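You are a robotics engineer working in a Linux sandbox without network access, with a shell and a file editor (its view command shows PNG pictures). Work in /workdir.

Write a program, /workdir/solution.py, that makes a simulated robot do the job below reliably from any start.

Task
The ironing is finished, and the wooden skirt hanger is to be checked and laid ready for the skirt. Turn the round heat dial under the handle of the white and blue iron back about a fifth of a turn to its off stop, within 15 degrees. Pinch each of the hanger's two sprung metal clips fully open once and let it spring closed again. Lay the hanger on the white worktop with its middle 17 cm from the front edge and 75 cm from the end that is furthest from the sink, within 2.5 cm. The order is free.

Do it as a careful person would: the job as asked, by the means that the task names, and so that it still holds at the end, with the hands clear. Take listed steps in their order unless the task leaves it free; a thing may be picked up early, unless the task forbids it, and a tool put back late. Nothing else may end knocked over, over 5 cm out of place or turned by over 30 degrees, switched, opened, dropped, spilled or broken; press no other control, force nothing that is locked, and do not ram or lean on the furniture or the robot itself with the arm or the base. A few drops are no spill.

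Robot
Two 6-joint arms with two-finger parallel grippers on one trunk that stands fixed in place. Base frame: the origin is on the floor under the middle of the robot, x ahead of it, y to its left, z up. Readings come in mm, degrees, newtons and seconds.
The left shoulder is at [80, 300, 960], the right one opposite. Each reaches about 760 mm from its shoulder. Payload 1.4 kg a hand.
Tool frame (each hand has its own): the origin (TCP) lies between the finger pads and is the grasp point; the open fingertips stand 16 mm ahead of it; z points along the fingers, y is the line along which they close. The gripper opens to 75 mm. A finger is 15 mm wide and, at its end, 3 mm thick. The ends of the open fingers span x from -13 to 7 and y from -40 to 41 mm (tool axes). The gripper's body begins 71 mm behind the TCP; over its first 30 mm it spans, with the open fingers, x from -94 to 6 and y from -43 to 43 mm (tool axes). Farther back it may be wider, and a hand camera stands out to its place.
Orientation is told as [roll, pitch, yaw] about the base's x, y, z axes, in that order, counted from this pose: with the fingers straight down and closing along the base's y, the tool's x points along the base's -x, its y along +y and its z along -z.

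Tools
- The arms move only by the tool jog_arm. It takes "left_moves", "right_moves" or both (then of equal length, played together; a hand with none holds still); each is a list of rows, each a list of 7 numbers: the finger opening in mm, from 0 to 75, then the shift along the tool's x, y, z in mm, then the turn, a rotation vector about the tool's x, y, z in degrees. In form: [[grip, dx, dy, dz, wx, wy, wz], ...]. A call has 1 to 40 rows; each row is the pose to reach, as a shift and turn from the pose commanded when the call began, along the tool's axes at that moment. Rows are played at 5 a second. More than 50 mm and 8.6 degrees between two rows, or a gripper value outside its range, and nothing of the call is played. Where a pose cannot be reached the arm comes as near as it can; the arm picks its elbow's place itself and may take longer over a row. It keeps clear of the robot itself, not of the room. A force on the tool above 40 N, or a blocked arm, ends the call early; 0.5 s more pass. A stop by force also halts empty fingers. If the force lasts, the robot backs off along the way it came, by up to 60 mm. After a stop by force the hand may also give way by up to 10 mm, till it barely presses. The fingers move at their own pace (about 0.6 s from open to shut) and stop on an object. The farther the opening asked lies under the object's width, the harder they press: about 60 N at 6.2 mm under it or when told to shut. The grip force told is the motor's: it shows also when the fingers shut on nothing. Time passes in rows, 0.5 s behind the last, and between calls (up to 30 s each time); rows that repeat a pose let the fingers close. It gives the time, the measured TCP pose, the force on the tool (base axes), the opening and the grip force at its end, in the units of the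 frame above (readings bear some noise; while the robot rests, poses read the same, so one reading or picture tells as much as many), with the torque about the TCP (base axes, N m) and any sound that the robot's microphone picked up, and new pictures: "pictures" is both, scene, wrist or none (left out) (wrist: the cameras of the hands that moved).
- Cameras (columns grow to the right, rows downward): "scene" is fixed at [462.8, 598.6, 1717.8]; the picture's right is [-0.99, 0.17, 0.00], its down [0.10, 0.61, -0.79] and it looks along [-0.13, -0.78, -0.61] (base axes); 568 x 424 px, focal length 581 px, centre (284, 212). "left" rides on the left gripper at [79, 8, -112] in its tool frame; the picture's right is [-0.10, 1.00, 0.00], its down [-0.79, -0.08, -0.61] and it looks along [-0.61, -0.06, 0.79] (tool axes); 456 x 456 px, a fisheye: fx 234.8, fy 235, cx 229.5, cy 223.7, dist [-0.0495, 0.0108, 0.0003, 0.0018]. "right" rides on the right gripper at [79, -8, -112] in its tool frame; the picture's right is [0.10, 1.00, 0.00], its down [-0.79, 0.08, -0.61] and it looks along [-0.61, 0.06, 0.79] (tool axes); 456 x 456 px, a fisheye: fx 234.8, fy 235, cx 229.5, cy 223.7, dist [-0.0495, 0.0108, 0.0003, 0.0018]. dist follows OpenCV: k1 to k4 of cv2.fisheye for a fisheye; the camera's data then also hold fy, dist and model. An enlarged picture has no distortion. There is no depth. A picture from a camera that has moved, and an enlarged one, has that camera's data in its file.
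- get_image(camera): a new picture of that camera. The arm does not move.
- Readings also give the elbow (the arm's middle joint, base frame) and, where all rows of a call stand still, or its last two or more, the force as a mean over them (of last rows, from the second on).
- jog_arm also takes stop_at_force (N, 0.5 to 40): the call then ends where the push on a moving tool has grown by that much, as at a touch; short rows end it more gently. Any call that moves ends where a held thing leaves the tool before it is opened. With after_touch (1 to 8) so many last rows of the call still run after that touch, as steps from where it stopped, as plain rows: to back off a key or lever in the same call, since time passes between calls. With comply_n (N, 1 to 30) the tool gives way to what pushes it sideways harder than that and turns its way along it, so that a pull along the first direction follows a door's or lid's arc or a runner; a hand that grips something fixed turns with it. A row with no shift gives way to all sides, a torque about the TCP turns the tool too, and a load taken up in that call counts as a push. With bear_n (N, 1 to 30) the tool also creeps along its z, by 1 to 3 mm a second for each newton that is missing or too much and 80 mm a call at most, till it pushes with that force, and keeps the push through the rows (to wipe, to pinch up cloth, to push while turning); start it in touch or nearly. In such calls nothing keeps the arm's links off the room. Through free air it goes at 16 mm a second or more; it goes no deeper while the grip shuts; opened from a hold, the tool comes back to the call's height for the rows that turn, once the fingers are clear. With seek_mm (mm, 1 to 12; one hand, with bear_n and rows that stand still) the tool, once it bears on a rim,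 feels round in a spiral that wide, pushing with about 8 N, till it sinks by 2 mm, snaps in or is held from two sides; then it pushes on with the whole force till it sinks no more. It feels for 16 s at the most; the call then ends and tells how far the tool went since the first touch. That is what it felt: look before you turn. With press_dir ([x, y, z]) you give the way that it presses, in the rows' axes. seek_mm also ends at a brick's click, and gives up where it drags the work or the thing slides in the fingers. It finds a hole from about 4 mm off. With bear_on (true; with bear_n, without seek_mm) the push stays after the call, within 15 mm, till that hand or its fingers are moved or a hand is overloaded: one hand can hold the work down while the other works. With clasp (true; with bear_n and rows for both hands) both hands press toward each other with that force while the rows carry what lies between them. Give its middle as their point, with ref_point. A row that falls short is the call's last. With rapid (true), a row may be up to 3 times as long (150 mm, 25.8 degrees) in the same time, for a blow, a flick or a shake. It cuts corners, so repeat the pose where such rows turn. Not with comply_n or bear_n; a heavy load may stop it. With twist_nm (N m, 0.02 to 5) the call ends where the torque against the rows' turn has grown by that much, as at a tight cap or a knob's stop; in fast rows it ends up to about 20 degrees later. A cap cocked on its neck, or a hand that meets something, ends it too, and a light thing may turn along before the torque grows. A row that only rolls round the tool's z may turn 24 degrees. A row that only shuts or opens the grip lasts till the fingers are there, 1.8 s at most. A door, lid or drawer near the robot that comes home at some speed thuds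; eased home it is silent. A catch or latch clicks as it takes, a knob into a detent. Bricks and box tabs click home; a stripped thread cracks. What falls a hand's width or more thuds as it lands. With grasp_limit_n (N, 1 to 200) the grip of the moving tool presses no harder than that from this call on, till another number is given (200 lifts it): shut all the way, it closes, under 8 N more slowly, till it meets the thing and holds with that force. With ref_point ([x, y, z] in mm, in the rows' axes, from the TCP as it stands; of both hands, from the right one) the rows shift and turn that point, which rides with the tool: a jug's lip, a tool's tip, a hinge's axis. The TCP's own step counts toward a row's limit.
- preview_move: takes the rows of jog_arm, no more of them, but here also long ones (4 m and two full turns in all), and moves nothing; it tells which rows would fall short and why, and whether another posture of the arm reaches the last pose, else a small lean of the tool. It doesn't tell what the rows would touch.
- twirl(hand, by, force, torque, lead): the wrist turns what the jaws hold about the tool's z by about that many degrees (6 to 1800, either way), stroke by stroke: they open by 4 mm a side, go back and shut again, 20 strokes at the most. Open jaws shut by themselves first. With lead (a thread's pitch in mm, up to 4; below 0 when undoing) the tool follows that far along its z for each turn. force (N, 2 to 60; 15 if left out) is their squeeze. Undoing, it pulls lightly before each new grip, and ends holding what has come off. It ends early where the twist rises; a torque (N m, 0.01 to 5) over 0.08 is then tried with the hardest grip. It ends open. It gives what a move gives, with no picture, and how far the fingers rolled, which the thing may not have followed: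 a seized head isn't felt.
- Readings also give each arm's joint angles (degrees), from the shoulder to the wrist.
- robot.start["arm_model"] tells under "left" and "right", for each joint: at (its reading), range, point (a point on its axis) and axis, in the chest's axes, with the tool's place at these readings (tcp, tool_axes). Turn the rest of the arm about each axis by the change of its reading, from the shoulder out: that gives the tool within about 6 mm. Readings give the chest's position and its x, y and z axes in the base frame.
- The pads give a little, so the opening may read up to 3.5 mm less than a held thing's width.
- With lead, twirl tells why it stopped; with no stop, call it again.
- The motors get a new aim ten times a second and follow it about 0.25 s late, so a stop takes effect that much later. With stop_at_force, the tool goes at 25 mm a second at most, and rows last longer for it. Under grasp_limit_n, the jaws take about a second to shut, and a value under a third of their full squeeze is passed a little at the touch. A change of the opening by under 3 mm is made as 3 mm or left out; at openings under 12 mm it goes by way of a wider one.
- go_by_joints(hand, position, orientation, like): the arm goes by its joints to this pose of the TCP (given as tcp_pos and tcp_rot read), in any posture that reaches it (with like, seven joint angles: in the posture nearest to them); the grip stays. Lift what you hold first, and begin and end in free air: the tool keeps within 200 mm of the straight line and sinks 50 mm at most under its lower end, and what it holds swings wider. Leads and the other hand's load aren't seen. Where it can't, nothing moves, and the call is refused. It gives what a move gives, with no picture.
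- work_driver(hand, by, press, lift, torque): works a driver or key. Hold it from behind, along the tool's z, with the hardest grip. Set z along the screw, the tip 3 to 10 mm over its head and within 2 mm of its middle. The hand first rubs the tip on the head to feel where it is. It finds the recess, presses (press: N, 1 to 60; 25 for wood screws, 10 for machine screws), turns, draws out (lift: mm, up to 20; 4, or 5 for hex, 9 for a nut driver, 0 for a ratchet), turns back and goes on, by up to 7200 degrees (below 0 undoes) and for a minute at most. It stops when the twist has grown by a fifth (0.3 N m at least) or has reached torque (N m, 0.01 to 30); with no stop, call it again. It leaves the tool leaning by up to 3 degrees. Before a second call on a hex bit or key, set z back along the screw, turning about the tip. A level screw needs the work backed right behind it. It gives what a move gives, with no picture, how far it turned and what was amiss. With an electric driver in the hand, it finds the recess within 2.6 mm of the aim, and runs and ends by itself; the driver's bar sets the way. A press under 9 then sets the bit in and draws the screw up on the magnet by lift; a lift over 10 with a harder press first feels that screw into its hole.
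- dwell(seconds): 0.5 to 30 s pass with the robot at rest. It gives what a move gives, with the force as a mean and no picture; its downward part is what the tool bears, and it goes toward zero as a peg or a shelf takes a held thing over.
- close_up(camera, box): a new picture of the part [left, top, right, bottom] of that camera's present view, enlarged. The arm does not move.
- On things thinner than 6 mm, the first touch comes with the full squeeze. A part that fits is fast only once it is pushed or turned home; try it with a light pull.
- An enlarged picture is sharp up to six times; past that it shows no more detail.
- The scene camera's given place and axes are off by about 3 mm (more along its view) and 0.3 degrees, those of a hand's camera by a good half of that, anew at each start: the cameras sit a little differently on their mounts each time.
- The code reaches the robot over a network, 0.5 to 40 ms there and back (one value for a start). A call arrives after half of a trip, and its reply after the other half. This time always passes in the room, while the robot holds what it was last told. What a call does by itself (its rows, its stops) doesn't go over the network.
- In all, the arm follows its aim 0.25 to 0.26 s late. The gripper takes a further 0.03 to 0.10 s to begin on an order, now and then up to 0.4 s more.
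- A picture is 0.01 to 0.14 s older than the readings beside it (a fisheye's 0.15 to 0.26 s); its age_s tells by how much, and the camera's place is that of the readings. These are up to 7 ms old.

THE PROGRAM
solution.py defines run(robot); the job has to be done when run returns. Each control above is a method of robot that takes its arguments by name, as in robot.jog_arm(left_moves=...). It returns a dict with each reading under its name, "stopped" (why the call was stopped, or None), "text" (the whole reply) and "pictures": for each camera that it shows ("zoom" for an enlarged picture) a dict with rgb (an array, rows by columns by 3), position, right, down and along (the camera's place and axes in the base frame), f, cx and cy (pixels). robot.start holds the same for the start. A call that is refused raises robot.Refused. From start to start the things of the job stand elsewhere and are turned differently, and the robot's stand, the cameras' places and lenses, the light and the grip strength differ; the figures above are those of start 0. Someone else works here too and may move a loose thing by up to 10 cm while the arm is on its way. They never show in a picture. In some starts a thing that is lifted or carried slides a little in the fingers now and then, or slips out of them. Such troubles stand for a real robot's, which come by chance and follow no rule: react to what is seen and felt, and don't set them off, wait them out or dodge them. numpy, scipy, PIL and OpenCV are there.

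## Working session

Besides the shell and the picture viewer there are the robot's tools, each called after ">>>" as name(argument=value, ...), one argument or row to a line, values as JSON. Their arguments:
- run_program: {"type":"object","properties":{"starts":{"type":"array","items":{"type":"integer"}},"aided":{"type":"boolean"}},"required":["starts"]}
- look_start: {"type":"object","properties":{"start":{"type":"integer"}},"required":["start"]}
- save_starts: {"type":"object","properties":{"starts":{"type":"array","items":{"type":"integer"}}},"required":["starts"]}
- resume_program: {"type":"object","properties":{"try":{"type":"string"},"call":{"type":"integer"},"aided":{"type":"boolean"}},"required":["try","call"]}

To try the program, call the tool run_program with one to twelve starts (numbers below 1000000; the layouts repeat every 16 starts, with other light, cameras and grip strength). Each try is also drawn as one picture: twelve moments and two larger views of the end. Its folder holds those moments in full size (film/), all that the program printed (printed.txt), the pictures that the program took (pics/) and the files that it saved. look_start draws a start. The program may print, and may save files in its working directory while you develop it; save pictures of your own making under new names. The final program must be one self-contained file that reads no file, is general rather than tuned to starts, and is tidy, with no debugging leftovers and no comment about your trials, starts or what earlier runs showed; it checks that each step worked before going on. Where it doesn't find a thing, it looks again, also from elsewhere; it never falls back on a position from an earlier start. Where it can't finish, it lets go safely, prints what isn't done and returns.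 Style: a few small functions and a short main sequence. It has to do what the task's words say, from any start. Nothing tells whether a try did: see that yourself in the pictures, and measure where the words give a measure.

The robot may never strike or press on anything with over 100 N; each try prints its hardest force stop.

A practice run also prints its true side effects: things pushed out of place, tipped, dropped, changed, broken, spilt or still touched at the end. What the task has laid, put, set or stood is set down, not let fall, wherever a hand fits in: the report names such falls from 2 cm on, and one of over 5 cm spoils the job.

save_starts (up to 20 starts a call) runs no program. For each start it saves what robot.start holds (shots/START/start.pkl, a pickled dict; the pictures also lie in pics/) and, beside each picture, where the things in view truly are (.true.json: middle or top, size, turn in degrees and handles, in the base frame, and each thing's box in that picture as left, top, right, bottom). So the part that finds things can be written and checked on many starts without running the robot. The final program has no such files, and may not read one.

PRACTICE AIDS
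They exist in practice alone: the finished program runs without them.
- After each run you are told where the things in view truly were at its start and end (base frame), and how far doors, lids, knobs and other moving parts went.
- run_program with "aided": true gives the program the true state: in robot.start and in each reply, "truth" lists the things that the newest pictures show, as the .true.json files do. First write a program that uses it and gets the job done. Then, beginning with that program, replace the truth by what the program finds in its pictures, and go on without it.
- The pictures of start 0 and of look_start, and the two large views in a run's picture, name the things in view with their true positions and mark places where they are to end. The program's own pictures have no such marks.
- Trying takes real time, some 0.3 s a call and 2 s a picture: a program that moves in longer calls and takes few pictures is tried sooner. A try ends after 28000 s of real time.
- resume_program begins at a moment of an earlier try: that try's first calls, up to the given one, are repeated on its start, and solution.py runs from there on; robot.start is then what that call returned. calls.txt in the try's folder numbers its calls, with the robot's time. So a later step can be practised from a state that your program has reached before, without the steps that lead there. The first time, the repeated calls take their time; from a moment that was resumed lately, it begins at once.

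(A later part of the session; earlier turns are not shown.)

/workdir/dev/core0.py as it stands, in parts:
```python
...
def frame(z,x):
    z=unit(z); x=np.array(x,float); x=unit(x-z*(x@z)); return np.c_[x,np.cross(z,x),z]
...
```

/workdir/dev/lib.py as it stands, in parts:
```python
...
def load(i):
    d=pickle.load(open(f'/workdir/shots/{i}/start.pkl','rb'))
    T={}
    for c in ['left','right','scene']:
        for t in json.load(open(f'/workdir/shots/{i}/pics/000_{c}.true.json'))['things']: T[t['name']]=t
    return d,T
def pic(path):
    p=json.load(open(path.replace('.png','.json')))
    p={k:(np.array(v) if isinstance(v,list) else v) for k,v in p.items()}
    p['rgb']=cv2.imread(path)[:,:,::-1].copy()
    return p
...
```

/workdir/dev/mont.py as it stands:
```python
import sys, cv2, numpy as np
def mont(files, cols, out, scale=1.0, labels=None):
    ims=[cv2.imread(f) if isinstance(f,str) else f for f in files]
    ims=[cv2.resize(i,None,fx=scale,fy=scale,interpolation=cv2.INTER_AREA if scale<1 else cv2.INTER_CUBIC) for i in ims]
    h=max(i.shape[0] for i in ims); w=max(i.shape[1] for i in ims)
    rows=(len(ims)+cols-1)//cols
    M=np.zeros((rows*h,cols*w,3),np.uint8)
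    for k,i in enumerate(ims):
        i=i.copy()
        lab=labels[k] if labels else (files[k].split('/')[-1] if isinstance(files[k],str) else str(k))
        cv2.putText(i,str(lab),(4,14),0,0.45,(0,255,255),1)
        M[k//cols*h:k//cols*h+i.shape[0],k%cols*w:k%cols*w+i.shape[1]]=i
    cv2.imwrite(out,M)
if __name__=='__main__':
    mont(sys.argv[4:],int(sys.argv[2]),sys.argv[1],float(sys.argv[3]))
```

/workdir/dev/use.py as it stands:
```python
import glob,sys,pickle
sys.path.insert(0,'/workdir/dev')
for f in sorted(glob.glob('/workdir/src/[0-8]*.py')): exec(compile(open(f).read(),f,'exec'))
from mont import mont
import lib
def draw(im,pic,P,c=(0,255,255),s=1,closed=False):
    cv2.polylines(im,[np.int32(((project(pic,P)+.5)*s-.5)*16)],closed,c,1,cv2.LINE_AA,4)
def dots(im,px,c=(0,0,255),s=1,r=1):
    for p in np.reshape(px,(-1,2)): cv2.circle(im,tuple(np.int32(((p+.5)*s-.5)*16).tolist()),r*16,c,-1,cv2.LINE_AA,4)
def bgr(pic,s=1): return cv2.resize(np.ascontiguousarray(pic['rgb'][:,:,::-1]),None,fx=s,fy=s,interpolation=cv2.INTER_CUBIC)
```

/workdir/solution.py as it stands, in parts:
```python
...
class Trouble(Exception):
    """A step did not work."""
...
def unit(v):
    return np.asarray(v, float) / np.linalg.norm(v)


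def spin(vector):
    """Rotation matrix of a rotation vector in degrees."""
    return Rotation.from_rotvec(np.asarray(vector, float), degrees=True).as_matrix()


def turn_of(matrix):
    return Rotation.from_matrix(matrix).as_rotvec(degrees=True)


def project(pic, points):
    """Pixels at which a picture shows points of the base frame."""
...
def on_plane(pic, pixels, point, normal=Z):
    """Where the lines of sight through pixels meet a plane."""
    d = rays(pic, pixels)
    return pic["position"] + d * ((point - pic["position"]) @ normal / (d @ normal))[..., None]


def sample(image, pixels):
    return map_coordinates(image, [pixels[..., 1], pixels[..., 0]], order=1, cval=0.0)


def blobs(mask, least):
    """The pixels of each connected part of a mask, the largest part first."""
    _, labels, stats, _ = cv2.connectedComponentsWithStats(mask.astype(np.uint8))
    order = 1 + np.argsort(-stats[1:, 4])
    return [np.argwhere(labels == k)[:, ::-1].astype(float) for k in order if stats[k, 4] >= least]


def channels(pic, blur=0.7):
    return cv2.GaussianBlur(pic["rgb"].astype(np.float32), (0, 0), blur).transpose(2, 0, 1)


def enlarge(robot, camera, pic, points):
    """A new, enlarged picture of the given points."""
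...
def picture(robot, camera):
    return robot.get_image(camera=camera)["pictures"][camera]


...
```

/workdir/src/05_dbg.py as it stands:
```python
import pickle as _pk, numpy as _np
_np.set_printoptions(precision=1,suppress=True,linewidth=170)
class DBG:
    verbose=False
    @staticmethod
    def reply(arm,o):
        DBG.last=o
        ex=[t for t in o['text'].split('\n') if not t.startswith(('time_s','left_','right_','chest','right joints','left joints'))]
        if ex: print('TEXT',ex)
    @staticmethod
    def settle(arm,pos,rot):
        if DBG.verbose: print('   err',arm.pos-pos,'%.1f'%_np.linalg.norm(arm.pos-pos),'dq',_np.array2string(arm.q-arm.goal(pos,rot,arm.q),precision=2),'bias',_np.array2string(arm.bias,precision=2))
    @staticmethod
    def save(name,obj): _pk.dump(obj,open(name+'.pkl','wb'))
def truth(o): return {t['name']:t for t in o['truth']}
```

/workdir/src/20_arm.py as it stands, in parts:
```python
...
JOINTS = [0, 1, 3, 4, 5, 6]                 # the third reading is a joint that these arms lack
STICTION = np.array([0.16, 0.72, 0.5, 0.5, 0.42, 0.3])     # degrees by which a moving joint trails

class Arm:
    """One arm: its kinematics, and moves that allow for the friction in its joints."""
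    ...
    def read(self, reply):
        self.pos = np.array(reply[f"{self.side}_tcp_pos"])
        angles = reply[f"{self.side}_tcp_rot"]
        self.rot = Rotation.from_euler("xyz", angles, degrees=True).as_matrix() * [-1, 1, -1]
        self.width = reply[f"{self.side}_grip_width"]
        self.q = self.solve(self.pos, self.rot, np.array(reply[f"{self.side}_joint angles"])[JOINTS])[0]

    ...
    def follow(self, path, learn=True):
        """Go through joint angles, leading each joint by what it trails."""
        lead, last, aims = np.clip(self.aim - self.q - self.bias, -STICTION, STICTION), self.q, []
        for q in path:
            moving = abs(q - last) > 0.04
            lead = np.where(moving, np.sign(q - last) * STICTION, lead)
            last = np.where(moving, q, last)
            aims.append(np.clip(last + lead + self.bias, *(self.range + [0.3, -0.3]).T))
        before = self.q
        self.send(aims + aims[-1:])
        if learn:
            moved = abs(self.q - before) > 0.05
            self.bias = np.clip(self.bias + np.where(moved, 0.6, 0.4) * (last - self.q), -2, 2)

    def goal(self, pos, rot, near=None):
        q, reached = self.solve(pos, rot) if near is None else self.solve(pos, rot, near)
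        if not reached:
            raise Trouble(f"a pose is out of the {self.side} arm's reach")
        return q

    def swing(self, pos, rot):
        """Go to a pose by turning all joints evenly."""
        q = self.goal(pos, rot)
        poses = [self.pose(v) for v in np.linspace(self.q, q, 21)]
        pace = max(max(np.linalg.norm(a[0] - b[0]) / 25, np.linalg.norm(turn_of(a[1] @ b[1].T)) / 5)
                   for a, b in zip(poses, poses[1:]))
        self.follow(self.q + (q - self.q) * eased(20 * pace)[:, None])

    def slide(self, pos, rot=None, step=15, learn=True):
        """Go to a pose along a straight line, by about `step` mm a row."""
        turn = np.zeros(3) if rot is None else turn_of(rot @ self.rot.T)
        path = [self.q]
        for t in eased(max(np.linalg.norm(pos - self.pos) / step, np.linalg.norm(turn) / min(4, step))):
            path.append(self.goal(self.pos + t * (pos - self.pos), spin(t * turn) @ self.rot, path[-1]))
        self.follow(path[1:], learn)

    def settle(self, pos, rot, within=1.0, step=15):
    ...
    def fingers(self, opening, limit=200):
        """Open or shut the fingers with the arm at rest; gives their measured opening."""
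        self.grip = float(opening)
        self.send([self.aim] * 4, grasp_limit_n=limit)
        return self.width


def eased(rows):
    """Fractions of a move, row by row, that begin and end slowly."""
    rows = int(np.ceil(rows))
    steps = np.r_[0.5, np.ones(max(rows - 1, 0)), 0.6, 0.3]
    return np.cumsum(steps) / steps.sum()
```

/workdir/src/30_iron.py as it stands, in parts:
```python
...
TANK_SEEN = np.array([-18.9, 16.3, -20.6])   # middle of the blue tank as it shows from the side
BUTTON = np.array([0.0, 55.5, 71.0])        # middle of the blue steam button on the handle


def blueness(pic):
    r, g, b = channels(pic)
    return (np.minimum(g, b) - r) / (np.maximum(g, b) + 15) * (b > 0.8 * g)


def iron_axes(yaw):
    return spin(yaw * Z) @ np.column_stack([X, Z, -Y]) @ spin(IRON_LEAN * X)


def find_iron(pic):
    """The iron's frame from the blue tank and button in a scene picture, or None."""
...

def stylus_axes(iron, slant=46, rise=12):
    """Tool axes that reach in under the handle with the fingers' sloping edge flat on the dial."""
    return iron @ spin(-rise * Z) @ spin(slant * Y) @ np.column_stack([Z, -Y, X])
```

```bash
cd /workdir
python3 - <<'E'
import re
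s=open('src/20_arm.py').read()
s=s.replace("[0.16, 0.72, 0.5, 0.5, 0.42, 0.3]","[0.16, 0.58, 0.28, 0.25, 0.23, 0.15]")
s=s.replace("""            moved = abs(self.q - before) > 0.05
            self.bias = np.clip(self.bias + np.where(moved, 0.6, 0.4) * (last - self.q), -2, 2)""","""            self.bias = np.clip(self.bias + 0.3 * (last - self.q), -2, 2)""").replace("        before = self.q\n","")
s=s.replace('''    def swing(self, pos, rot):
        """Go to a pose by turning all joints evenly."""
        q = self.goal(pos, rot)
''','''    def swing(self, q):
        """Go to joint angles by turning all joints evenly."""
''')
s=s.replace('''    def slide(self, pos, rot=None, step=15, learn=True):
        """Go to a pose along a straight line, by about `step` mm a row."""
        turn = np.zeros(3) if rot is None else turn_of(rot @ self.rot.T)
        path = [self.q]
        for t in eased(max(np.linalg.norm(pos - self.pos) / step, np.linalg.norm(turn) / min(4, step))):
            path.append(self.goal(self.pos + t * (pos - self.pos), spin(t * turn) @ self.rot, path[-1]))
        self.follow(path[1:], learn)
''','''    def slide(self, places, rot=None, step=15, learn=True):
        """Go through one or more places along straight lines, by about `step` mm a row."""
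        turn = np.zeros(3) if rot is None else turn_of(rot @ self.rot.T)
        path, start = [self.q], self.pos
        for end in np.atleast_2d(places):
            for t in eased(max(np.linalg.norm(end - start) / step, np.linalg.norm(turn) / min(4, step))):
                path.append(self.goal(start + t * (end - start), spin((t - 1) * turn) @ (self.rot if rot is None else rot), path[-1]))
            start, turn = end, np.zeros(3)
        self.follow(path[1:], learn)
''')
open('src/20_arm.py','w').write(s)
s=open('src/30_iron.py').read()
s=s[:s.index('def stylus_axes')].rstrip()+'\n'
s=s.replace("BUTTON = np.array([0.0, 55.5, 71.0])        # middle of the blue steam button on the handle\n","""BUTTON = np.array([0.0, 55.5, 71.0])        # middle of the blue steam button on the handle
""")
open('src/30_iron.py','w').write(s)
E
cat > src/32_dial.py <<'E'


MARKS = np.array([[-0.5, 53.6, 67.8], [-27.1, 113.3, -39.8], [-34.3, -70.4, -19.5]])   # button; tank's near corners
DISC, DISC_THICK, RIB_HIGH = 23.9, 2.5, 7.1  # radius and thickness of the dial; height of its rib
NIB = np.array([-5.0, 3.0, 16.0])           # the corner of the shut fingers that works the rib (tool axes)


def landmarks(pic, dial, iron):
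    """Pixels of the steam button and the tank's two near corners in a hand picture."""
    parts = blobs(blueness(pic) > 0.13, 100)
    if len(parts) < 2:
        return None
    flat = [(on_plane(pic, part, dial - 15 * iron[:, 2], iron[:, 2]) - dial) @ iron for part in parts[:4]]
    button = int(np.argmax([f.mean(0) @ [1, 1, 0] for f in flat]))
    tank, flat = (np.vstack([v for k, v in enumerate(values[:4]) if k != button]) for values in (parts, flat))
    reach = flat @ np.transpose([unit([-0.5, 1, 0]), unit([-1, -1, 0])])
    weights = np.exp(reach - reach.max(0))
    return np.vstack([parts[button].mean(0), (weights / weights.sum(0)).T @ tank])


def rim_pixels(pic, dial, iron):
    """Pixels on the dial's outline against the blue tank, and the height of each over its face."""
    radial = spin(np.arange(0, 360, 4)[:, None] * Z) @ X @ iron.T
    height = np.where(radial @ (pic["position"] - dial) > 0, -DISC_THICK, 0)
    steps = DISC + np.linspace(-4, 4, 81)
    pixels = project(pic, dial + radial[:, None] * steps[:, None] + height[:, None, None] * iron[:, 2])
    blue = sample(blueness(pic), pixels)
    good = (blue[:, :8].max(1) < 0.05) & (blue[:, -8:].min(1) > 0.13)
    edge = gaussian_filter1d(np.minimum(blue, 0.25), 2, order=1).argmax(1)
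    return pixels[np.arange(len(edge)), edge][good], height[good]


def fit_iron(view, marks, dial, iron, zoom=None):
    """The iron's frame that best explains the landmarks and, if given, an enlarged dial; and the misfit."""
    pixels, height = rim_pixels(zoom, dial, iron) if zoom else (np.zeros((0, 2)), np.zeros(0))

    def misfit(v):
        origin, axes = dial + v[:3], spin(v[3:]) @ iron
        rim = (on_plane(zoom or view, pixels, origin + height[:, None] * axes[:, 2], axes[:, 2]) - origin) @ axes
        return np.r_[((project(view, origin + MARKS @ axes.T) - marks) / [[1], [1], [2]]).ravel(),
                     np.hypot(rim[:, 0], rim[:, 1]) - DISC, v[3:] / 5]
    fit = least_squares(misfit, np.zeros(6), loss="soft_l1")
    DBG.fit = pixels, fit.fun
    return dial + fit.x[:3], spin(fit.x[3:]) @ iron, abs(fit.fun[:6]).max()


def dial_angle(zoom, dial, iron):
    """Degrees that the dial stands from off, by its red mark; None if that is hidden."""
    r, g, b = channels(zoom)
    for part in blobs(r > 1.6 * np.maximum(g, b) + 10, 30):
        x, y, _ = (on_plane(zoom, part.mean(0), dial + RIB_HIGH * iron[:, 2], iron[:, 2]) - dial) @ iron
        if 10 < np.hypot(x, y) < 20:
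            return np.degrees(np.arctan2(y, -x))
    return None


def see_dial(robot, dial, iron):
    """The iron's frame and the dial's angle, from the right hand's camera."""
    view = picture(robot, "right")
    marks = landmarks(view, dial, iron)
    if marks is None:
        raise Trouble("the hand camera does not show the iron")
    dial, iron, _ = fit_iron(view, marks, dial, iron)
    zoom = enlarge(robot, "right", view, dial + 35 * np.vstack([iron.T[:2], -iron.T[:2]]))
    dial, iron, misfit = fit_iron(view, marks, dial, iron, zoom)
    if misfit > 4:
        raise Trouble("the hand camera does not show the iron clearly")
    return dial, iron, dial_angle(zoom, dial, iron)


def stylus_axes(iron, slant=44, rise=17):
    """Tool axes that reach in under the handle with the fingers' sloping edge along the dial."""
    return iron @ spin(-rise * Z) @ spin(slant * Y) @ np.column_stack([Z, -Y, X])


def move_nib(arm, dial, iron, places, **how):
    """Take the nib through places of the iron's frame. The wrist's readings lean, the arm's shifts do not."""
    upright = iron_axes(np.degrees(np.arctan2(iron[1, 0], iron[0, 0])))
    rot = stylus_axes(iron)
    now = (arm.pos + rot @ NIB - dial) @ iron
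    arm.slide(arm.pos + (np.array(places) - now) @ upright.T, rot, **how)


def turn_dial(robot, arm):
    """Stroke the red end of the dial's rib down to the stop with the shut fingers."""
    dial, iron = find_iron(picture(robot, "scene"))
    arm.fingers(0)
    q = arm.goal(dial + iron @ [-115, 40, 80], stylus_axes(iron))
    arm.swing(np.r_[q[0], arm.q[1:]])
    arm.swing(q)
    dial, iron, angle = see_dial(robot, dial, iron)
    DBG.dial(arm, dial, iron, angle)
    for depth in (2.0, 1.0, 0.0, 2.0, -1.0, None):
        move_nib(arm, dial, iron, [-55, 35, 12])
        dial, iron, angle = see_dial(robot, dial, iron)
        DBG.dial(arm, dial, iron, angle)
        if angle is not None and angle < 6 or depth is None:
            break
        start = np.array([2, 29, depth])
        for place in ([-15, 34, depth + 3], start, start, start):
            move_nib(arm, dial, iron, place, step=6)
            dial, iron, _ = see_dial(robot, dial, iron)
            DBG.dial(arm, dial, iron, _)
            if np.all(abs((arm.pos + arm.rot @ NIB - dial) @ iron - start) < [2, 4, 1.2]):
                break
        move_nib(arm, dial, iron, [[2, 16, depth], [-7, 8, depth], [-15, -1, depth]], step=2, learn=False)
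        DBG.dial(arm, *see_dial(robot, dial, iron))
        move_nib(arm, dial, iron, [-25, 15, 8], step=5, learn=False)
    move_nib(arm, dial, iron, [-115, 45, 80])
    if angle is None or angle > 12:
        raise Trouble("the dial is not at its off stop")
E
cat >> src/05_dbg.py <<'E'
def _dial(arm,dial,iron,angle):
    o=DBG.last; t=''
    if 'truth' in o and 'steam iron heat dial' in truth(o): T=truth(o)['steam iron heat dial']; t='true %s %s'%(T['now'],T['pivot'])
    print('nib',(arm.pos+arm.rot@NIB-dial)@iron,'rot',turn_of(arm.rot@stylus_axes(iron).T),'dial',dial,'ang',angle and round(angle,1),'n',len(DBG.fit[0]),'res %.1f'%abs(DBG.fit[1][:6]).max(),'J456',arm.q[3:].round(),'F',o['right_ft_force'],t)
DBG.dial=_dial
E
cat > dev/mk.sh <<'E'
#!/bin/bash
# usage: dev/mk.sh < run_part   (assembles solution.py from src parts + stdin)
cd /workdir; cat $(ls src/[0-8]*.py) - > solution.py; python3 -m py_compile solution.py
E
chmod +x dev/mk.sh
cat > dev/t7.py <<'E'
exec(open('/workdir/dev/use.py').read())
Ft=iron_axes(-110)
for o in pickle.load(open('dev/dialobs.pkl','rb')):
    D0,F0,L=pickle.load(open(f"runs/007_start{o['s']}/looks.pkl",'rb'))
    m=landmarks(o['p'],D0+[30,50,0],F0); D1,F1,e1=fit_iron(o['p'],m,D0+[30,50,0],F0); D2,F2,e=fit_iron(o['p'],m,D1,F1,o['z'])
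    print(o['s'],o['k'],abs(m-o['c']).max().round(1),(D1-D2)@Ft,(D2-o['Dt'])@Ft,turn_of(F2@Ft.T)@Ft,'%.1f'%e,len(DBG.fit[0]),'%.2f'%np.median(DBG.fit[1][6:-3]),dial_angle(o['z'],D2,F2))
E
python3 dev/t7.py
```

```text
1 0 0.2 [ 0.9  0.2 -1.3] [0.3 2.8 3.6] [-0.9 -0.7 -1.3] 0.4 76 0.00 69.84715142726063
1 1 0.3 [ 0.2 -0.5  0.7] [0.7 2.7 3.5] [-0.5 -0.8 -0.1] 0.6 65 0.04 69.93645904526659
1 2 0.2 [ 0.4 -0.3  0.5] [12.7  2.6 -2.7] [-0.4 -1.7  0.2] 0.7 56 0.08 70.10846560987258
1 3 0.3 [ 0.4  0.1 -0.3] [ 9.5  1.3 -4.7] [-0.8 -0.7  0.1] 0.3 55 0.05 70.52343041278772
1 4 0.2 [ 0.2 -0.3  1.3] [12.6  1.6 -4.8] [-0.5 -1.3  0.5] 0.6 37 0.04 70.66167241775821
1 5 0.2 [ 0.4 -0.1  0.6] [ 9.6  1.2 -5.1] [-0.4 -0.9  0.4] 0.6 37 0.06 69.75203216710146
2 0 0.1 [ 1.4  0.4 -4.3] [-3.2 -1.1 -0.2] [-3.9 -1.1  0.9] 0.8 58 0.01 69.96564792754289
2 1 0.1 [ 0.9  0.  -0.9] [-4.1 -2.1 -0.8] [-3.8 -1.   1.6] 0.6 54 0.04 70.2406938199972
2 2 0.2 [ 0.6  0.3 -1.2] [-3.6 -3.  -2.1] [-3.9 -0.5  1.9] 0.4 47 0.01 70.44866557021128
2 3 0.2 [ 0.7  0.8 -1.9] [-5.3 -4.  -3.2] [-3.6 -0.7  1.7] 0.7 48 0.04 70.46574382540201
2 4 0.1 [ 0.5  0.  -0.5] [-3.9 -4.6 -2.2] [-3.8 -0.4  2.1] 0.5 30 0.02 None
2 5 0.2 [ 0.6  0.3 -0.7] [-6.6 -4.8 -2.2] [-3.8 -0.2  2.1] 0.5 30 0.02 None
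11 0 0.1 [ 0.3  0.5 -3.5] [-4.1 -1.5  7.3] [-5.2 -2.7  1.7] 1.5 69 -0.02 69.95601741897016
11 1 0.2 [ 0.4  0.1 -1. ] [-5.2 -2.2  6.5] [-5.2 -3.   2. ] 0.3 69 -0.01 69.75903502096222
11 2 0.2 [ 0.3 -0.2  0.1] [-6.8 -3.8  5.5] [-5.1 -2.5  2.5] 0.5 58 0.05 69.88843078683901
11 3 0.3 [ 0.5  0.7 -1.6] [-8.4 -4.6  1.8] [-4.9 -2.   2.5] 0.8 59 0.05 70.35987506973929
11 5 0.3 [0.1 0.  0.6] [-8.  -7.   2.7] [-5.2 -1.6  2.5] 0.2 40 0.04 70.41547470113748
14 0 0.1 [-1.2  0.1 -0.5] [ 4.   4.6 -0.3] [-1.5 -0.2  0.3] 1.1 71 -0.08 69.9870809413485
14 1 0.2 [-1.5 -0.1 -0.9] [ 3.5  4.8 -0.3] [-1.  -0.5  0.9] 1.8 64 -0.05 70.01597779982012
14 2 0.2 [-0.9 -0.4  1.4] [ 4.4  5.4 -0.4] [-0.9  0.1  1.3] 0.6 53 -0.02 70.3182833409439
14 3 0.2 [-1.1 -0.3  0.5] [ 3.7  4.4 -1.3] [-0.5  0.3  1.2] 1.0 56 -0.00 70.63753239379484
14 4 0.2 [-0.8 -0.3  0.9] [ 1.7  4.9 -1.3] [-0.6  0.8  1.6] 0.7 34 -0.06 70.35364644564848
14 5 0.2 [-1.  -0.7  2. ] [ 1.3  4.  -1.8] [-0.7  0.9  1.6] 0.9 35 -0.03 70.44256880271651
```

```bash
cd /workdir; dev/mk.sh <<'E'

def run(robot):
    H=Arm(robot,'right')
    H.slide(H.pos+(1015-H.pos[2])*Z*(H.pos[2]<1000))
    turn_dial(robot,H)
E
```

```text
(no output)
```

>>> run_program(
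  starts=[2,6],
  aided=true,
)

```text
start 2: the program crashed; ended at 93 s after 76 calls; force stops 0; side effects: none; picture: runs/009_start2/film.png
truly, at the start (base frame, mm): steam iron heat dial middle [575.0, -421.0, 1018.0], turned to 70.0 degrees (shut 0.0, open 270.0); skirt hanger left clip middle [576.0, -85.0, 923.0], turned to -0.0 degrees (shut 0.0, open 22.0); skirt hanger right clip middle [356.0, -85.0, 923.0], turned to -0.0 degrees (shut 0.0, open 22.0); skirt hanger middle [466.0, -106.0, 916.0], turned -180.0 degrees; white worktop top [480.0, 0.0, 910.0], turned -180.0 degrees; washer programme dial middle [299.0, 320.0, 754.0], turned to 0.0 degrees (shut 0.0, open 300.0); washer start button middle [305.0, 523.0, 730.0], slid to -0.0 (shut 0.0, open 3.0); washer extra rinse button middle [305.0, 567.0, 730.0], slid to -0.0 (shut 0.0, open 3.0); steam iron middle [569.0, -419.0, 1035.0], turned 160.0 degrees; washer spin speed button middle [305.0, 611.0, 730.0], slid to -0.0 (shut 0.0, open 3.0); steam iron cord middle [621.0, -488.0, 918.0]; detergent drawer middle [367.0, 760.0, 736.0], slid to 0.0 (shut 0.0, open 150.0)
truly, at the end (base frame, mm): steam iron heat dial middle [575.0, -421.0, 1018.0], turned to 29.9 degrees (shut 0.0, open 270.0); skirt hanger left clip middle [576.0, -85.0, 923.0], turned to -0.0 degrees (shut 0.0, open 22.0); skirt hanger right clip middle [356.0, -85.0, 923.0], turned to -0.0 degrees (shut 0.0, open 22.0); skirt hanger middle [466.0, -106.0, 916.0], turned -180.0 degrees; white worktop top [480.0, 0.0, 910.0], turned -180.0 degrees; steam iron middle [569.0, -419.0, 1035.0], turned 160.0 degrees; stuffed rag bag middle [760.0, -344.0, 942.0]; steam iron cord middle [621.0,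 -488.0, 918.0]; washer programme dial middle [299.0, 320.0, 754.0], turned to 0.0 degrees (shut 0.0, open 300.0); washer start button middle [305.0, 523.0, 730.0], slid to -0.0 (shut 0.0, open 3.0); washer extra rinse button middle [305.0, 567.0, 730.0], slid to -0.0 (shut 0.0, open 3.0); washer spin speed button middle [305.0, 611.0, 730.0], slid to -0.0 (shut 0.0, open 3.0); boiler mains switch middle [211.0, -537.0, 1101.0], turned to 10.0 degrees (shut -10.0, open 10.0); storage box middle [785.0, 62.0, 1012.0], turned -179.0 degrees; detergent drawer middle [367.0, 760.0, 736.0], slid to 0.0 (shut 0.0, open 150.0)
truly, parts that move: steam iron heat dial turns from 0 (shut) to 270 (open) degrees: 70 at the start, 29.9 to 70 on the way, 29.9 at the end; skirt hanger left clip turns from 0 (shut) to 22 (open) degrees: -0 at the start, -0 to -0 on the way, -0 at the end; skirt hanger right clip turns from 0 (shut) to 22 (open) degrees: -0 at the start, -0 to -0 on the way, -0 at the end; washer programme dial turns from 0 (shut) to 300 (open) degrees: 0 at the start, 0 to 0 on the way, 0 at the end; washer start button slides from 0 (shut) to 3 (open) mm: -0 at the start, -0 to -0 on the way, -0 at the end; washer extra rinse button slides from 0 (shut) to 3 (open) mm: -0 at the start, -0 to -0 on the way, -0 at the end; washer spin speed button slides from 0 (shut) to 3 (open) mm: -0 at the start, -0 to -0 on the way, -0 at the end; detergent drawer slides from 0 (shut) to 150 (open) mm: 0 at the start, 0 to 0 on the way, 0 at the end
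34.9   3.4] rot [0.8 0.1 0.3] dial [ 576.6 -418.4 1018.4] ang 45.8 n 48 res 0.5 J456 [ -2. 163. -52.] F [0.2, 0.3, -0.7] true 46.8 [579.0, -422.0, 1019.0]
nib [ 2.4 32.   0.6] rot [ 0.  -1.  -0.5] dial [ 578.  -418.4 1016.3] ang 47.3 n 44 res 1.0 J456 [-10. 161. -56.] F [4.4, 1.7, -0.2] true 46.8 [579.0, -422.0, 1019.0]
nib [-10.2  19.5   3.1] rot [-0.9 -1.3 -2.1] dial [ 580.4 -416.5 1015.9] ang 46.0 n 34 res 0.7 J456 [-12. 164. -56.] F [-5.3, 0.0, 2.7] true 46.0 [579.0, -422.0, 1019.0]
nib [-51.1  31.2  12.3] rot [-0.7  0.7 -0.1] dial [ 578.1 -415.9 1020.5] ang 42.0 n 58 res 1.1 J456 [  6. 167. -47.] F [-8.8, -4.9, -0.9] true 42.9 [579.0, -422.0, 1019.0]
nib [-18.7  34.9   4.6] rot [0.6 0.1 0.2] dial [ 576.9 -418.9 1018.3] ang 42.0 n 47 res 0.6 J456 [ -2. 163. -52.] F [4.1, 1.8, -1.3] true 42.9 [579.0, -422.0, 1019.0]
nib [ 1.6 29.7  1.9] rot [ 0.2 -0.3  0. ] dial [ 577.5 -418.1 1016.7] ang 43.0 n 40 res 0.3 J456 [ -9. 161. -56.] F [5.1, 0.6, -0.3] true 42.9 [579.0, -422.0, 1019.0]
nib [-5.1 13.5  5. ] rot [-0.8 -0.6 -2.4] dial [ 581.  -414.5 1016.3] ang 32.4 n 28 res 0.5 J456 [-13. 164. -56.] F [-6.0, -1.7, 2.4] true 32.7 [579.0, -422.0, 1019.0]
nib [-51.4  31.9  12.7] rot [-0.9  0.4 -0.2] dial [ 577.8 -415.8 1020.4] ang 29.5 n 60 res 0.6 J456 [  5. 167. -47.] F [-4.2, -2.3, -0.5] true 30.9 [579.0, -422.0, 1019.0]
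nib [-17.8  34.7   2.1] rot [ 0.6 -0.2  0.5] dial [ 576.8 -418.6 1018.4] ang 30.0 n 47 res 0.4 J456 [ -3. 163. -52.] F [5.3, 1.6, 0.1] true 30.9 [579.0, -422.0, 1019.0]
nib [ 1.5 32.9 -1.7] rot [ 0.2 -0.6  0.1] dial [ 577.  -418.3 1016.7] ang 31.2 n 40 res 0.3 J456 [-10. 161. -56.] F [4.0, 2.1, 0.3] true 30.9 [579.0, -422.0, 1019.0]
nib [-9.  20.   2.2] rot [-1.  -1.9 -2.8] dial [ 580.4 -416.  1016.3] ang 30.5 n 33 res 0.5 J456 [-13. 165. -56.] F [-5.9, -1.9, 3.5] true 30.8 [579.0, -422.0, 1019.0]
nib [-51.2  31.5  13. ] rot [-0.6  0.7 -0.5] dial [ 577.7 -415.9 1020.6] ang 28.5 n 60 res 0.5 J456 [  7. 167. -46.] F [-6.8, -3.7, -1.3] true 29.9 [579.0, -422.0, 1019.0]
Traceback (most recent call last):
  File "solution.py", line 383, in run
    turn_dial(robot,H)
    ~~~~~~~~~^^^^^^^^^
  File "solution.py", line 378, in turn_dial
    raise Trouble("the dial is not at its off stop")
<run_path>.Trouble: the dial is not at its off stop

start 6: the program crashed; ended at 96 s after 85 calls; force stops 0; side effects: none; picture: runs/009_start6/film.png
truly, at the start (base frame, mm): steam iron heat dial middle [575.0, -571.0, 1018.0], turned to 70.0 degrees (shut 0.0, open 270.0); skirt hanger left clip middle [562.0, -155.0, 923.0], turned to -0.0 degrees (shut 0.0, open 22.0); skirt hanger right clip middle [342.0, -155.0, 923.0], turned to -0.0 degrees (shut 0.0, open 22.0); skirt hanger middle [452.0, -176.0, 916.0], turned -180.0 degrees; white worktop top [480.0, -150.0, 910.0], turned -180.0 degrees; washer programme dial middle [299.0, 170.0, 754.0], turned to 0.0 degrees (shut 0.0, open 300.0); washer start button middle [305.0, 373.0, 730.0], slid to -0.0 (shut 0.0, open 3.0); washer extra rinse button middle [305.0, 417.0, 730.0], slid to -0.0 (shut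 0.0, open 3.0); washer spin speed button middle [305.0, 461.0, 730.0], slid to -0.0 (shut 0.0, open 3.0); steam iron middle [569.0, -569.0, 1035.0], turned 160.0 degrees; detergent drawer middle [367.0, 610.0, 736.0], slid to 0.0 (shut 0.0, open 150.0); steam iron cord middle [621.0, -638.0, 918.0]; handkerchief middle [718.0, 422.0, 918.0], its own corners [[817.0, 533.0, 919.0], [610.0, 518.0, 918.0], [619.0, 311.0, 918.0], [826.0, 324.0, 918.0]], 100% lying open
truly, at the end (base frame, mm): steam iron heat dial middle [575.0, -571.0, 1018.0], turned to 15.2 degrees (shut 0.0, open 270.0); skirt hanger left clip middle [562.0, -155.0, 923.0], turned to -0.0 degrees (shut 0.0, open 22.0); skirt hanger right clip middle [342.0, -155.0, 923.0], turned to -0.0 degrees (shut 0.0, open 22.0); skirt hanger middle [452.0, -176.0, 916.0], turned -180.0 degrees; white worktop top [480.0, -150.0, 910.0], turned -180.0 degrees; steam iron middle [569.0, -569.0, 1035.0], turned 160.0 degrees; stuffed rag bag middle [760.0, -494.0, 942.0]; steam iron cord middle [621.0, -638.0, 918.0]; washer programme dial middle [299.0, 170.0, 754.0], turned to 0.0 degrees (shut 0.0, open 300.0); washer start button middle [305.0, 373.0, 730.0], slid to -0.0 (shut 0.0, open 3.0); sponge middle [785.0, -288.0, 930.0]; washer extra rinse button middle [305.0, 417.0, 730.0], slid to -0.0 (shut 0.0, open 3.0); washer spin speed button middle [305.0, 461.0, 730.0], slid to -0.0 (shut 0.0, open 3.0); sponge middle [785.0, -208.0, 930.0]; boiler mains switch middle [211.0, -687.0, 1101.0], turned to 10.0 degrees (shut -10.0, open 10.0); storage box middle [785.0, -88.0, 1012.0], turned -179.0 degrees
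truly, parts that move: steam iron heat dial turns from 0 (shut) to 270 (open) degrees: 70 at the start, 15.2 to 70 on the way, 15.2 at the end; skirt hanger left clip turns from 0 (shut) to 22 (open) degrees: -0 at the start, -0 to -0 on the way, -0 at the end; skirt hanger right clip turns from 0 (shut) to 22 (open) degrees: -0 at the start, -0 to -0 on the way, -0 at the end; washer programme dial turns from 0 (shut) to 300 (open) degrees: 0 at the start, 0 to 0 on the way, 0 at the end; washer start button slides from 0 (shut) to 3 (open) mm: -0 at the start, -0 to -0 on the way, -0 at the end; washer extra rinse button slides from 0 (shut) to 3 (open) mm: -0 at the start, -0 to -0 on the way, -0 at the end; washer spin speed button slides from 0 (shut) to 3 (open) mm: -0 at the start, -0 to -0 on the way, -0 at the end; detergent drawer slides from 0 (shut) to 150 (open) mm: 0 at the start, 0 to 0 on the way, 0 at the end
29.3 -1.2] rot [ 0.2 -0.1 -0.2] dial [ 572.8 -568.8 1021.7] ang 33.3 n 38 res 0.3 J456 [-24. 142. -67.] F [0.4, -0.3, 1.8] true 33.3 [579.0, -572.0, 1019.0]
nib [-8.7 19.7  1.4] rot [-1.1 -2.3 -2. ] dial [ 576.  -566.7 1020.5] ang 31.2 n 32 res 0.4 J456 [-31. 145. -67.] F [-9.8, 1.1, 2.7] true 31.5 [579.0, -572.0, 1019.0]
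nib [-52.5  29.6  14.3] rot [-1.2  0.5 -0.3] dial [ 574.9 -567.  1023.1] ang 29.3 n 60 res 0.2 J456 [-23. 149. -65.] F [1.1, -1.1, -2.7] true 30.7 [579.0, -572.0, 1019.0]
nib [-17.9  33.1   5.5] rot [ 0.6 -0.2  0.2] dial [ 573.5 -569.8 1022.8] ang 29.9 n 45 res 0.6 J456 [-22. 144. -65.] F [0.1, -0.6, -2.4] true 30.7 [579.0, -572.0, 1019.0]
nib [ 2.3 32.2  0.6] rot [ 0.4 -0.3  0.1] dial [ 572.8 -569.7 1021.4] ang 31.1 n 42 res 0.5 J456 [-24. 142. -67.] F [-2.3, 1.3, 0.9] true 30.7 [579.0, -572.0, 1019.0]
nib [ 3.4 31.4  1.7] rot [-0.2 -0.4 -0.3] dial [ 573.7 -568.2 1021.5] ang 31.2 n 40 res 0.8 J456 [-25. 142. -67.] F [-0.3, 0.2, 2.3] true 30.7 [579.0, -572.0, 1019.0]
nib [-9.3  8.4  3.1] rot [-0.4  0.1 -1.4] dial [ 576.1 -566.4 1021.4] ang 15.6 n 30 res 0.3 J456 [-29. 145. -67.] F [-3.2, -1.0, 1.1] true 15.9 [579.0, -572.0, 1019.0]
nib [-53.6  30.5  13.6] rot [-1.  1.  0.] dial [ 575.2 -567.1 1023.1] ang 13.7 n 60 res 0.4 J456 [-22. 149. -65.] F [0.7, -1.0, -2.1] true 15.4 [579.0, -572.0, 1019.0]
nib [-18.8  33.1   2.7] rot [ 0.8 -0.3 -0.1] dial [ 573.8 -569.9 1022.7] ang 14.6 n 46 res 0.5 J456 [-21. 144. -65.] F [-4.1, 1.1, -2.6] true 15.4 [579.0, -572.0, 1019.0]
nib [ 2.2 31.2 -2. ] rot [ 0.6 -0.5  0.3] dial [ 572.6 -569.9 1021.6] ang 16.3 n 43 res 0.4 J456 [-24. 142. -67.] F [-0.3, 0.5, 2.3] true 15.4 [579.0, -572.0, 1019.0]
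nib [-9.3 21.5 -1. ] rot [-1.2 -2.2 -1.7] dial [ 575.6 -566.7 1021. ] ang 14.6 n 34 res 0.6 J456 [-30. 145. -67.] F [-3.2, 0.4, 3.5] true 15.3 [579.0, -572.0, 1019.0]
nib [-51.9  30.8  13.6] rot [-1.4  1.  -0.1] dial [ 574.8 -567.1 1023. ] ang 13.4 n 59 res 0.6 J456 [-22. 149. -66.] F [-0.2, -0.9, -2.9] true 15.2 [579.0, -572.0, 1019.0]
Traceback (most recent call last):
  File "solution.py", line 383, in run
    turn_dial(robot,H)
    ~~~~~~~~~^^^^^^^^^
  File "solution.py", line 378, in turn_dial
    raise Trouble("the dial is not at its off stop")
<run_path>.Trouble: the dial is not at its off stop
```

```bash
cd /workdir; cut -c1-175 runs/009_start2/printed.txt | head -14;  cut -c1-175 runs/009_start6/printed.txt | head -14; python3 - <<'E'
import glob,sys,re
sys.path.insert(0,'dev')
from mont import mont
fs=[]
for s in (2,6):
    L=[l for l in open(f'runs/009_start{s}/printed.txt') if l.startswith('nib')]
    Z=sorted(glob.glob(f'runs/009_start{s}/pics/*_zoom.png'))
    k=[i for i,l in enumerate(L) if float(l.split('[')[1].split(']')[0].split()[1])<25]
    fs+=[Z[k[0]-1],Z[k[0]],Z[k[1]],Z[k[-1]]]
mont(fs,4,'dev/m.png',0.85)
E
```

```text
nib [-106.2   28.8   89.2] rot [ 0.7 -3.4  3.3] dial [ 577.9 -420.  1024.7] ang 70.0 n 57 res 0.8 J456 [ 24. 172. -22.] F [-3.7, -3.8, -1.1] true 70.0 [579.0, -422.0, 1019.0]
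nib [-52.2  44.9  11.1] rot [ 0.1 -1.3  1.4] dial [ 575.2 -418.5 1020.3] ang 69.6 n 58 res 0.8 J456 [  5. 166. -47.] F [-4.3, -1.2, 0.6] true 70.0 [579.0, -422.0, 1019.0]
nib [-14.8  34.4   6.3] rot [ 0.  -0.3 -1.3] dial [ 578.  -418.9 1017.8] ang 70.1 n 45 res 0.6 J456 [ -3. 164. -52.] F [5.3, 1.2, -0.6] true 70.0 [579.0, -422.0, 1019.0]
nib [ 2.  29.6  1.6] rot [0.1 0.1 0. ] dial [ 577.9 -418.6 1016.3] ang None n 39 res 0.6 J456 [-10. 161. -56.] F [4.9, 1.9, -0.2] true 70.0 [579.0, -422.0, 1019.0]
nib [-2.4 22.2  2.4] rot [-0.8 -2.2 -3.2] dial [ 580.7 -414.4 1015.7] ang 62.4 n 29 res 0.9 J456 [-13. 165. -55.] F [-5.6, -1.5, 3.5] true 62.2 [579.0, -422.0, 1019.0]
nib [-50.6  31.7  12.2] rot [-0.4  0.6  0.2] dial [ 577.5 -415.8 1020.4] ang 56.6 n 59 res 0.6 J456 [  6. 166. -46.] F [-4.9, -3.2, -1.0] true 57.1 [579.0, -422.0, 1019.0]
nib [-18.   34.6   4.9] rot [ 0.4 -0.3  0.2] dial [ 576.9 -418.8 1018.2] ang 56.3 n 47 res 0.5 J456 [ -4. 163. -52.] F [4.4, 1.6, 0.2] true 57.1 [579.0, -422.0, 1019.0]
nib [ 2.1 29.7  1.5] rot [ 0.1 -0.1 -0.3] dial [ 577.9 -418.3 1016.8] ang None n 40 res 0.4 J456 [ -9. 161. -56.] F [4.2, 0.7, 0.2] true 57.1 [579.0, -422.0, 1019.0]
nib [-7.1 20.8  2.6] rot [-0.9 -1.8 -2.7] dial [ 580.5 -414.8 1016. ] ang 52.9 n 32 res 0.5 J456 [-12. 165. -55.] F [-6.3, -1.6, 3.2] true 52.9 [579.0, -422.0, 1019.0]
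nib [-52.2  30.4  12.2] rot [-0.6  0.4 -0.3] dial [ 577.7 -416.  1020.5] ang 46.0 n 60 res 0.6 J456 [  6. 167. -46.] F [-4.8, -2.9, -0.4] true 46.8 [579.0, -422.0, 1019.0]
nib [-17.4  34.9   3.4] rot [0.8 0.1 0.3] dial [ 576.6 -418.4 1018.4] ang 45.8 n 48 res 0.5 J456 [ -2. 163. -52.] F [0.2, 0.3, -0.7] true 46.8 [579.0, -422.0, 1019.0]
nib [ 2.4 32.   0.6] rot [ 0.  -1.  -0.5] dial [ 578.  -418.4 1016.3] ang 47.3 n 44 res 1.0 J456 [-10. 161. -56.] F [4.4, 1.7, -0.2] true 46.8 [579.0, -422.0, 1019.0]
nib [-10.2  19.5   3.1] rot [-0.9 -1.3 -2.1] dial [ 580.4 -416.5 1015.9] ang 46.0 n 34 res 0.7 J456 [-12. 164. -56.] F [-5.3, 0.0, 2.7] true 46.0 [579.0, -422.0, 1019.0]
nib [-51.1  31.2  12.3] rot [-0.7  0.7 -0.1] dial [ 578.1 -415.9 1020.5] ang 42.0 n 58 res 1.1 J456 [  6. 167. -47.] F [-8.8, -4.9, -0.9] true 42.9 [579.0, -422.0, 1019.0]
nib [-97.9  29.4  57.5] rot [-0.8 -2.5 -2.3] dial [ 574.1 -566.6 1021.3] ang 70.0 n 68 res 1.1 J456 [-21. 158. -57.] F [-0.6, -0.4, 2.2] true 70.0 [579.0, -572.0, 1019.0]
nib [-57.2  36.5  13.1] rot [ 0.6 -0.1  0.8] dial [ 571.8 -568.7 1022.4] ang 69.3 n 63 res 0.7 J456 [-16. 149. -61.] F [-5.2, 1.4, -0.3] true 70.0 [579.0, -572.0, 1019.0]
nib [-15.5  35.    6.6] rot [ 1.  -0.2 -1.1] dial [ 573.2 -569.9 1021.9] ang 69.4 n 48 res 0.3 J456 [-19. 145. -64.] F [-1.4, 1.1, 0.9] true 70.0 [579.0, -572.0, 1019.0]
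nib [ 1.9 29.4  1.7] rot [ 0.7 -0.1 -0.2] dial [ 573.2 -569.6 1021.4] ang None n 38 res 0.3 J456 [-23. 142. -66.] F [-0.4, 0.4, 1.3] true 70.0 [579.0, -572.0, 1019.0]
nib [-7.9 20.4  2. ] rot [-1.2 -2.6 -1.9] dial [ 576.1 -566.7 1020.5] ang 50.1 n 31 res 0.4 J456 [-32. 145. -68.] F [-4.0, 1.0, 2.0] true 50.1 [579.0, -572.0, 1019.0]
nib [-51.3  29.1  13.5] rot [-1.6  0.5 -0.2] dial [ 574.8 -567.  1023.1] ang 41.3 n 58 res 0.7 J456 [-24. 149. -66.] F [0.1, -0.7, -2.4] true 42.3 [579.0, -572.0, 1019.0]
nib [-17.6  31.4   4.7] rot [ 0.8 -0.2 -0.1] dial [ 573.6 -569.7 1022.7] ang 41.6 n 46 res 0.4 J456 [-21. 144. -65.] F [0.1, 0.2, -1.7] true 42.3 [579.0, -572.0, 1019.0]
nib [ 2.4 31.9 -0.3] rot [ 0.5 -0.4  0.3] dial [ 572.5 -569.5 1021.4] ang 42.4 n 42 res 0.3 J456 [-24. 142. -67.] F [0.1, 0.7, 1.4] true 42.3 [579.0, -572.0, 1019.0]
nib [ 3.3 29.6  0.3] rot [ 0.1 -0.1  0.1] dial [ 572.6 -567.8 1021.4] ang 42.2 n 38 res 0.2 J456 [-25. 142. -67.] F [0.9, -0.5, 1.3] true 42.3 [579.0, -572.0, 1019.0]
nib [-10.2  19.1   1.7] rot [-0.8 -2.5 -1.8] dial [ 575.9 -566.5 1020.7] ang 35.9 n 33 res 0.4 J456 [-30. 145. -67.] F [-5.4, 0.0, 2.6] true 36.1 [579.0, -572.0, 1019.0]
nib [-53.   29.7  14. ] rot [-1.6  1.  -0.7] dial [ 575.3 -566.5 1023.1] ang 31.6 n 60 res 0.9 J456 [-22. 149. -65.] F [-0.5, -0.8, -1.6] true 33.3 [579.0, -572.0, 1019.0]
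nib [-17.9  33.9   2.1] rot [ 1.2 -0.2  0.6] dial [ 573.3 -570.  1022.9] ang 32.3 n 47 res 0.6 J456 [-20. 143. -64.] F [0.0, 0.3, -3.0] true 33.3 [579.0, -572.0, 1019.0]
nib [ 1.1 34.5 -1.1] rot [ 0.5 -0.5  0.2] dial [ 572.6 -570.5 1020.2] ang 32.6 n 39 res 0.3 J456 [-23. 142. -66.] F [-4.2, 1.9, 1.2] true 33.3 [579.0, -572.0, 1019.0]
nib [ 3.4 29.3 -1.2] rot [ 0.2 -0.1 -0.2] dial [ 572.8 -568.8 1021.7] ang 33.3 n 38 res 0.3 J456 [-24. 142. -67.] F [0.4, -0.3, 1.8] true 33.3 [579.0, -572.0, 1019.0]
```

View /workdir/dev/m.png

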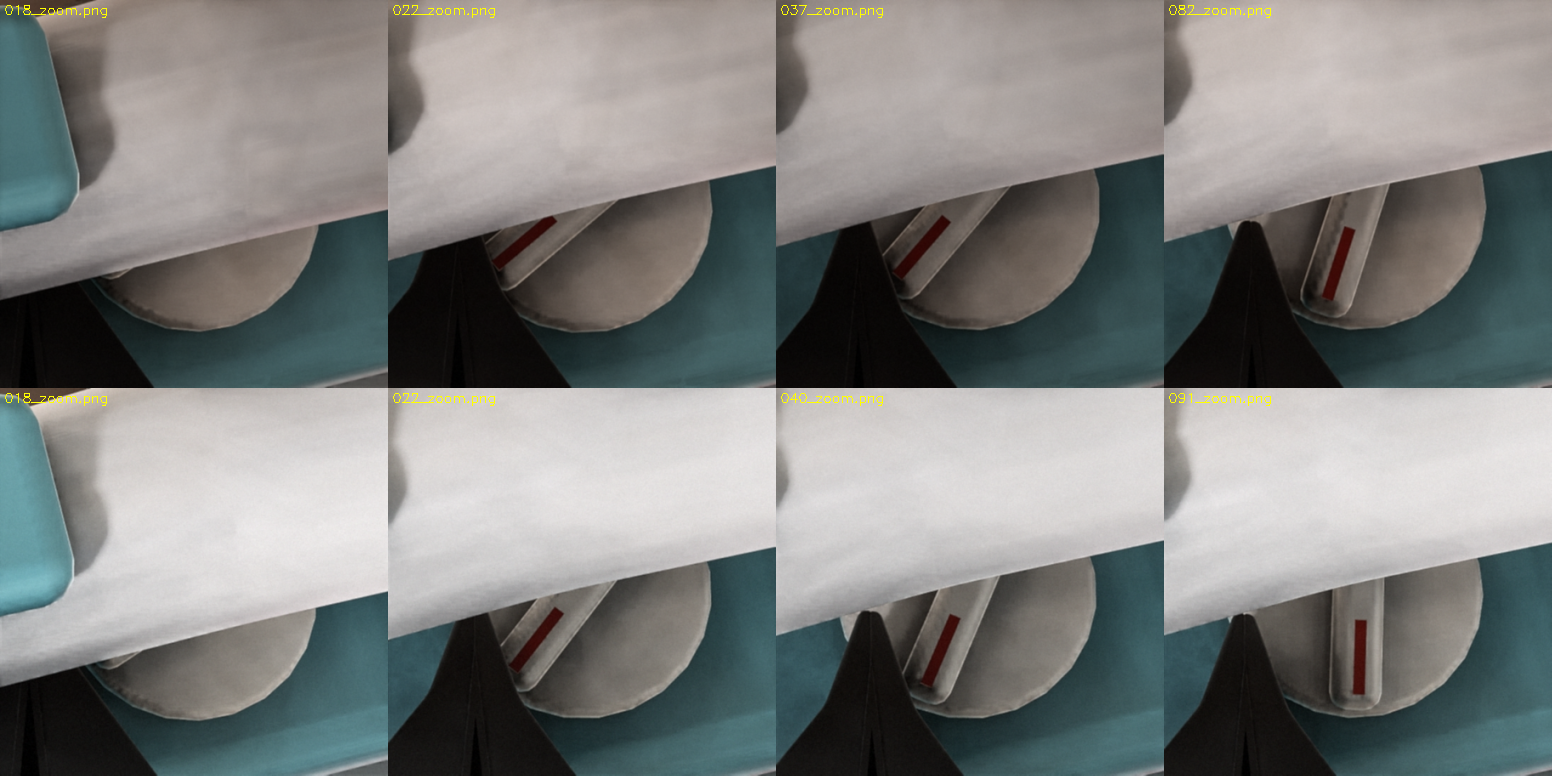

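```bash
cd /workdir
python3 - <<'E'
s=open('src/32_dial.py').read()
s=s.replace("(2.0, 1.0, 0.0, 2.0, -1.0, None)","(4.5, 5.5, 3.5, 6.5, 2.5, None)").replace("slant=44","slant=42")
s=s.replace("[[2, 16, depth], [-7, 8, depth], [-15, -1, depth]], step=2","[[1, 5, depth], [-8, -10, depth], [-14, -22, depth]], step=3")
s=s.replace("[-25, 15, 8]","[-30, 20, 10]")
open('src/32_dial.py','w').write(s)
E
dev/mk.sh <<'E'

def run(robot):
    H=Arm(robot,'right')
    H.slide(H.pos+(1015-H.pos[2])*Z*(H.pos[2]<1000))
    try: turn_dial(robot,H)
    except Trouble as e: print(e)
E
```

```text
(no output)
```

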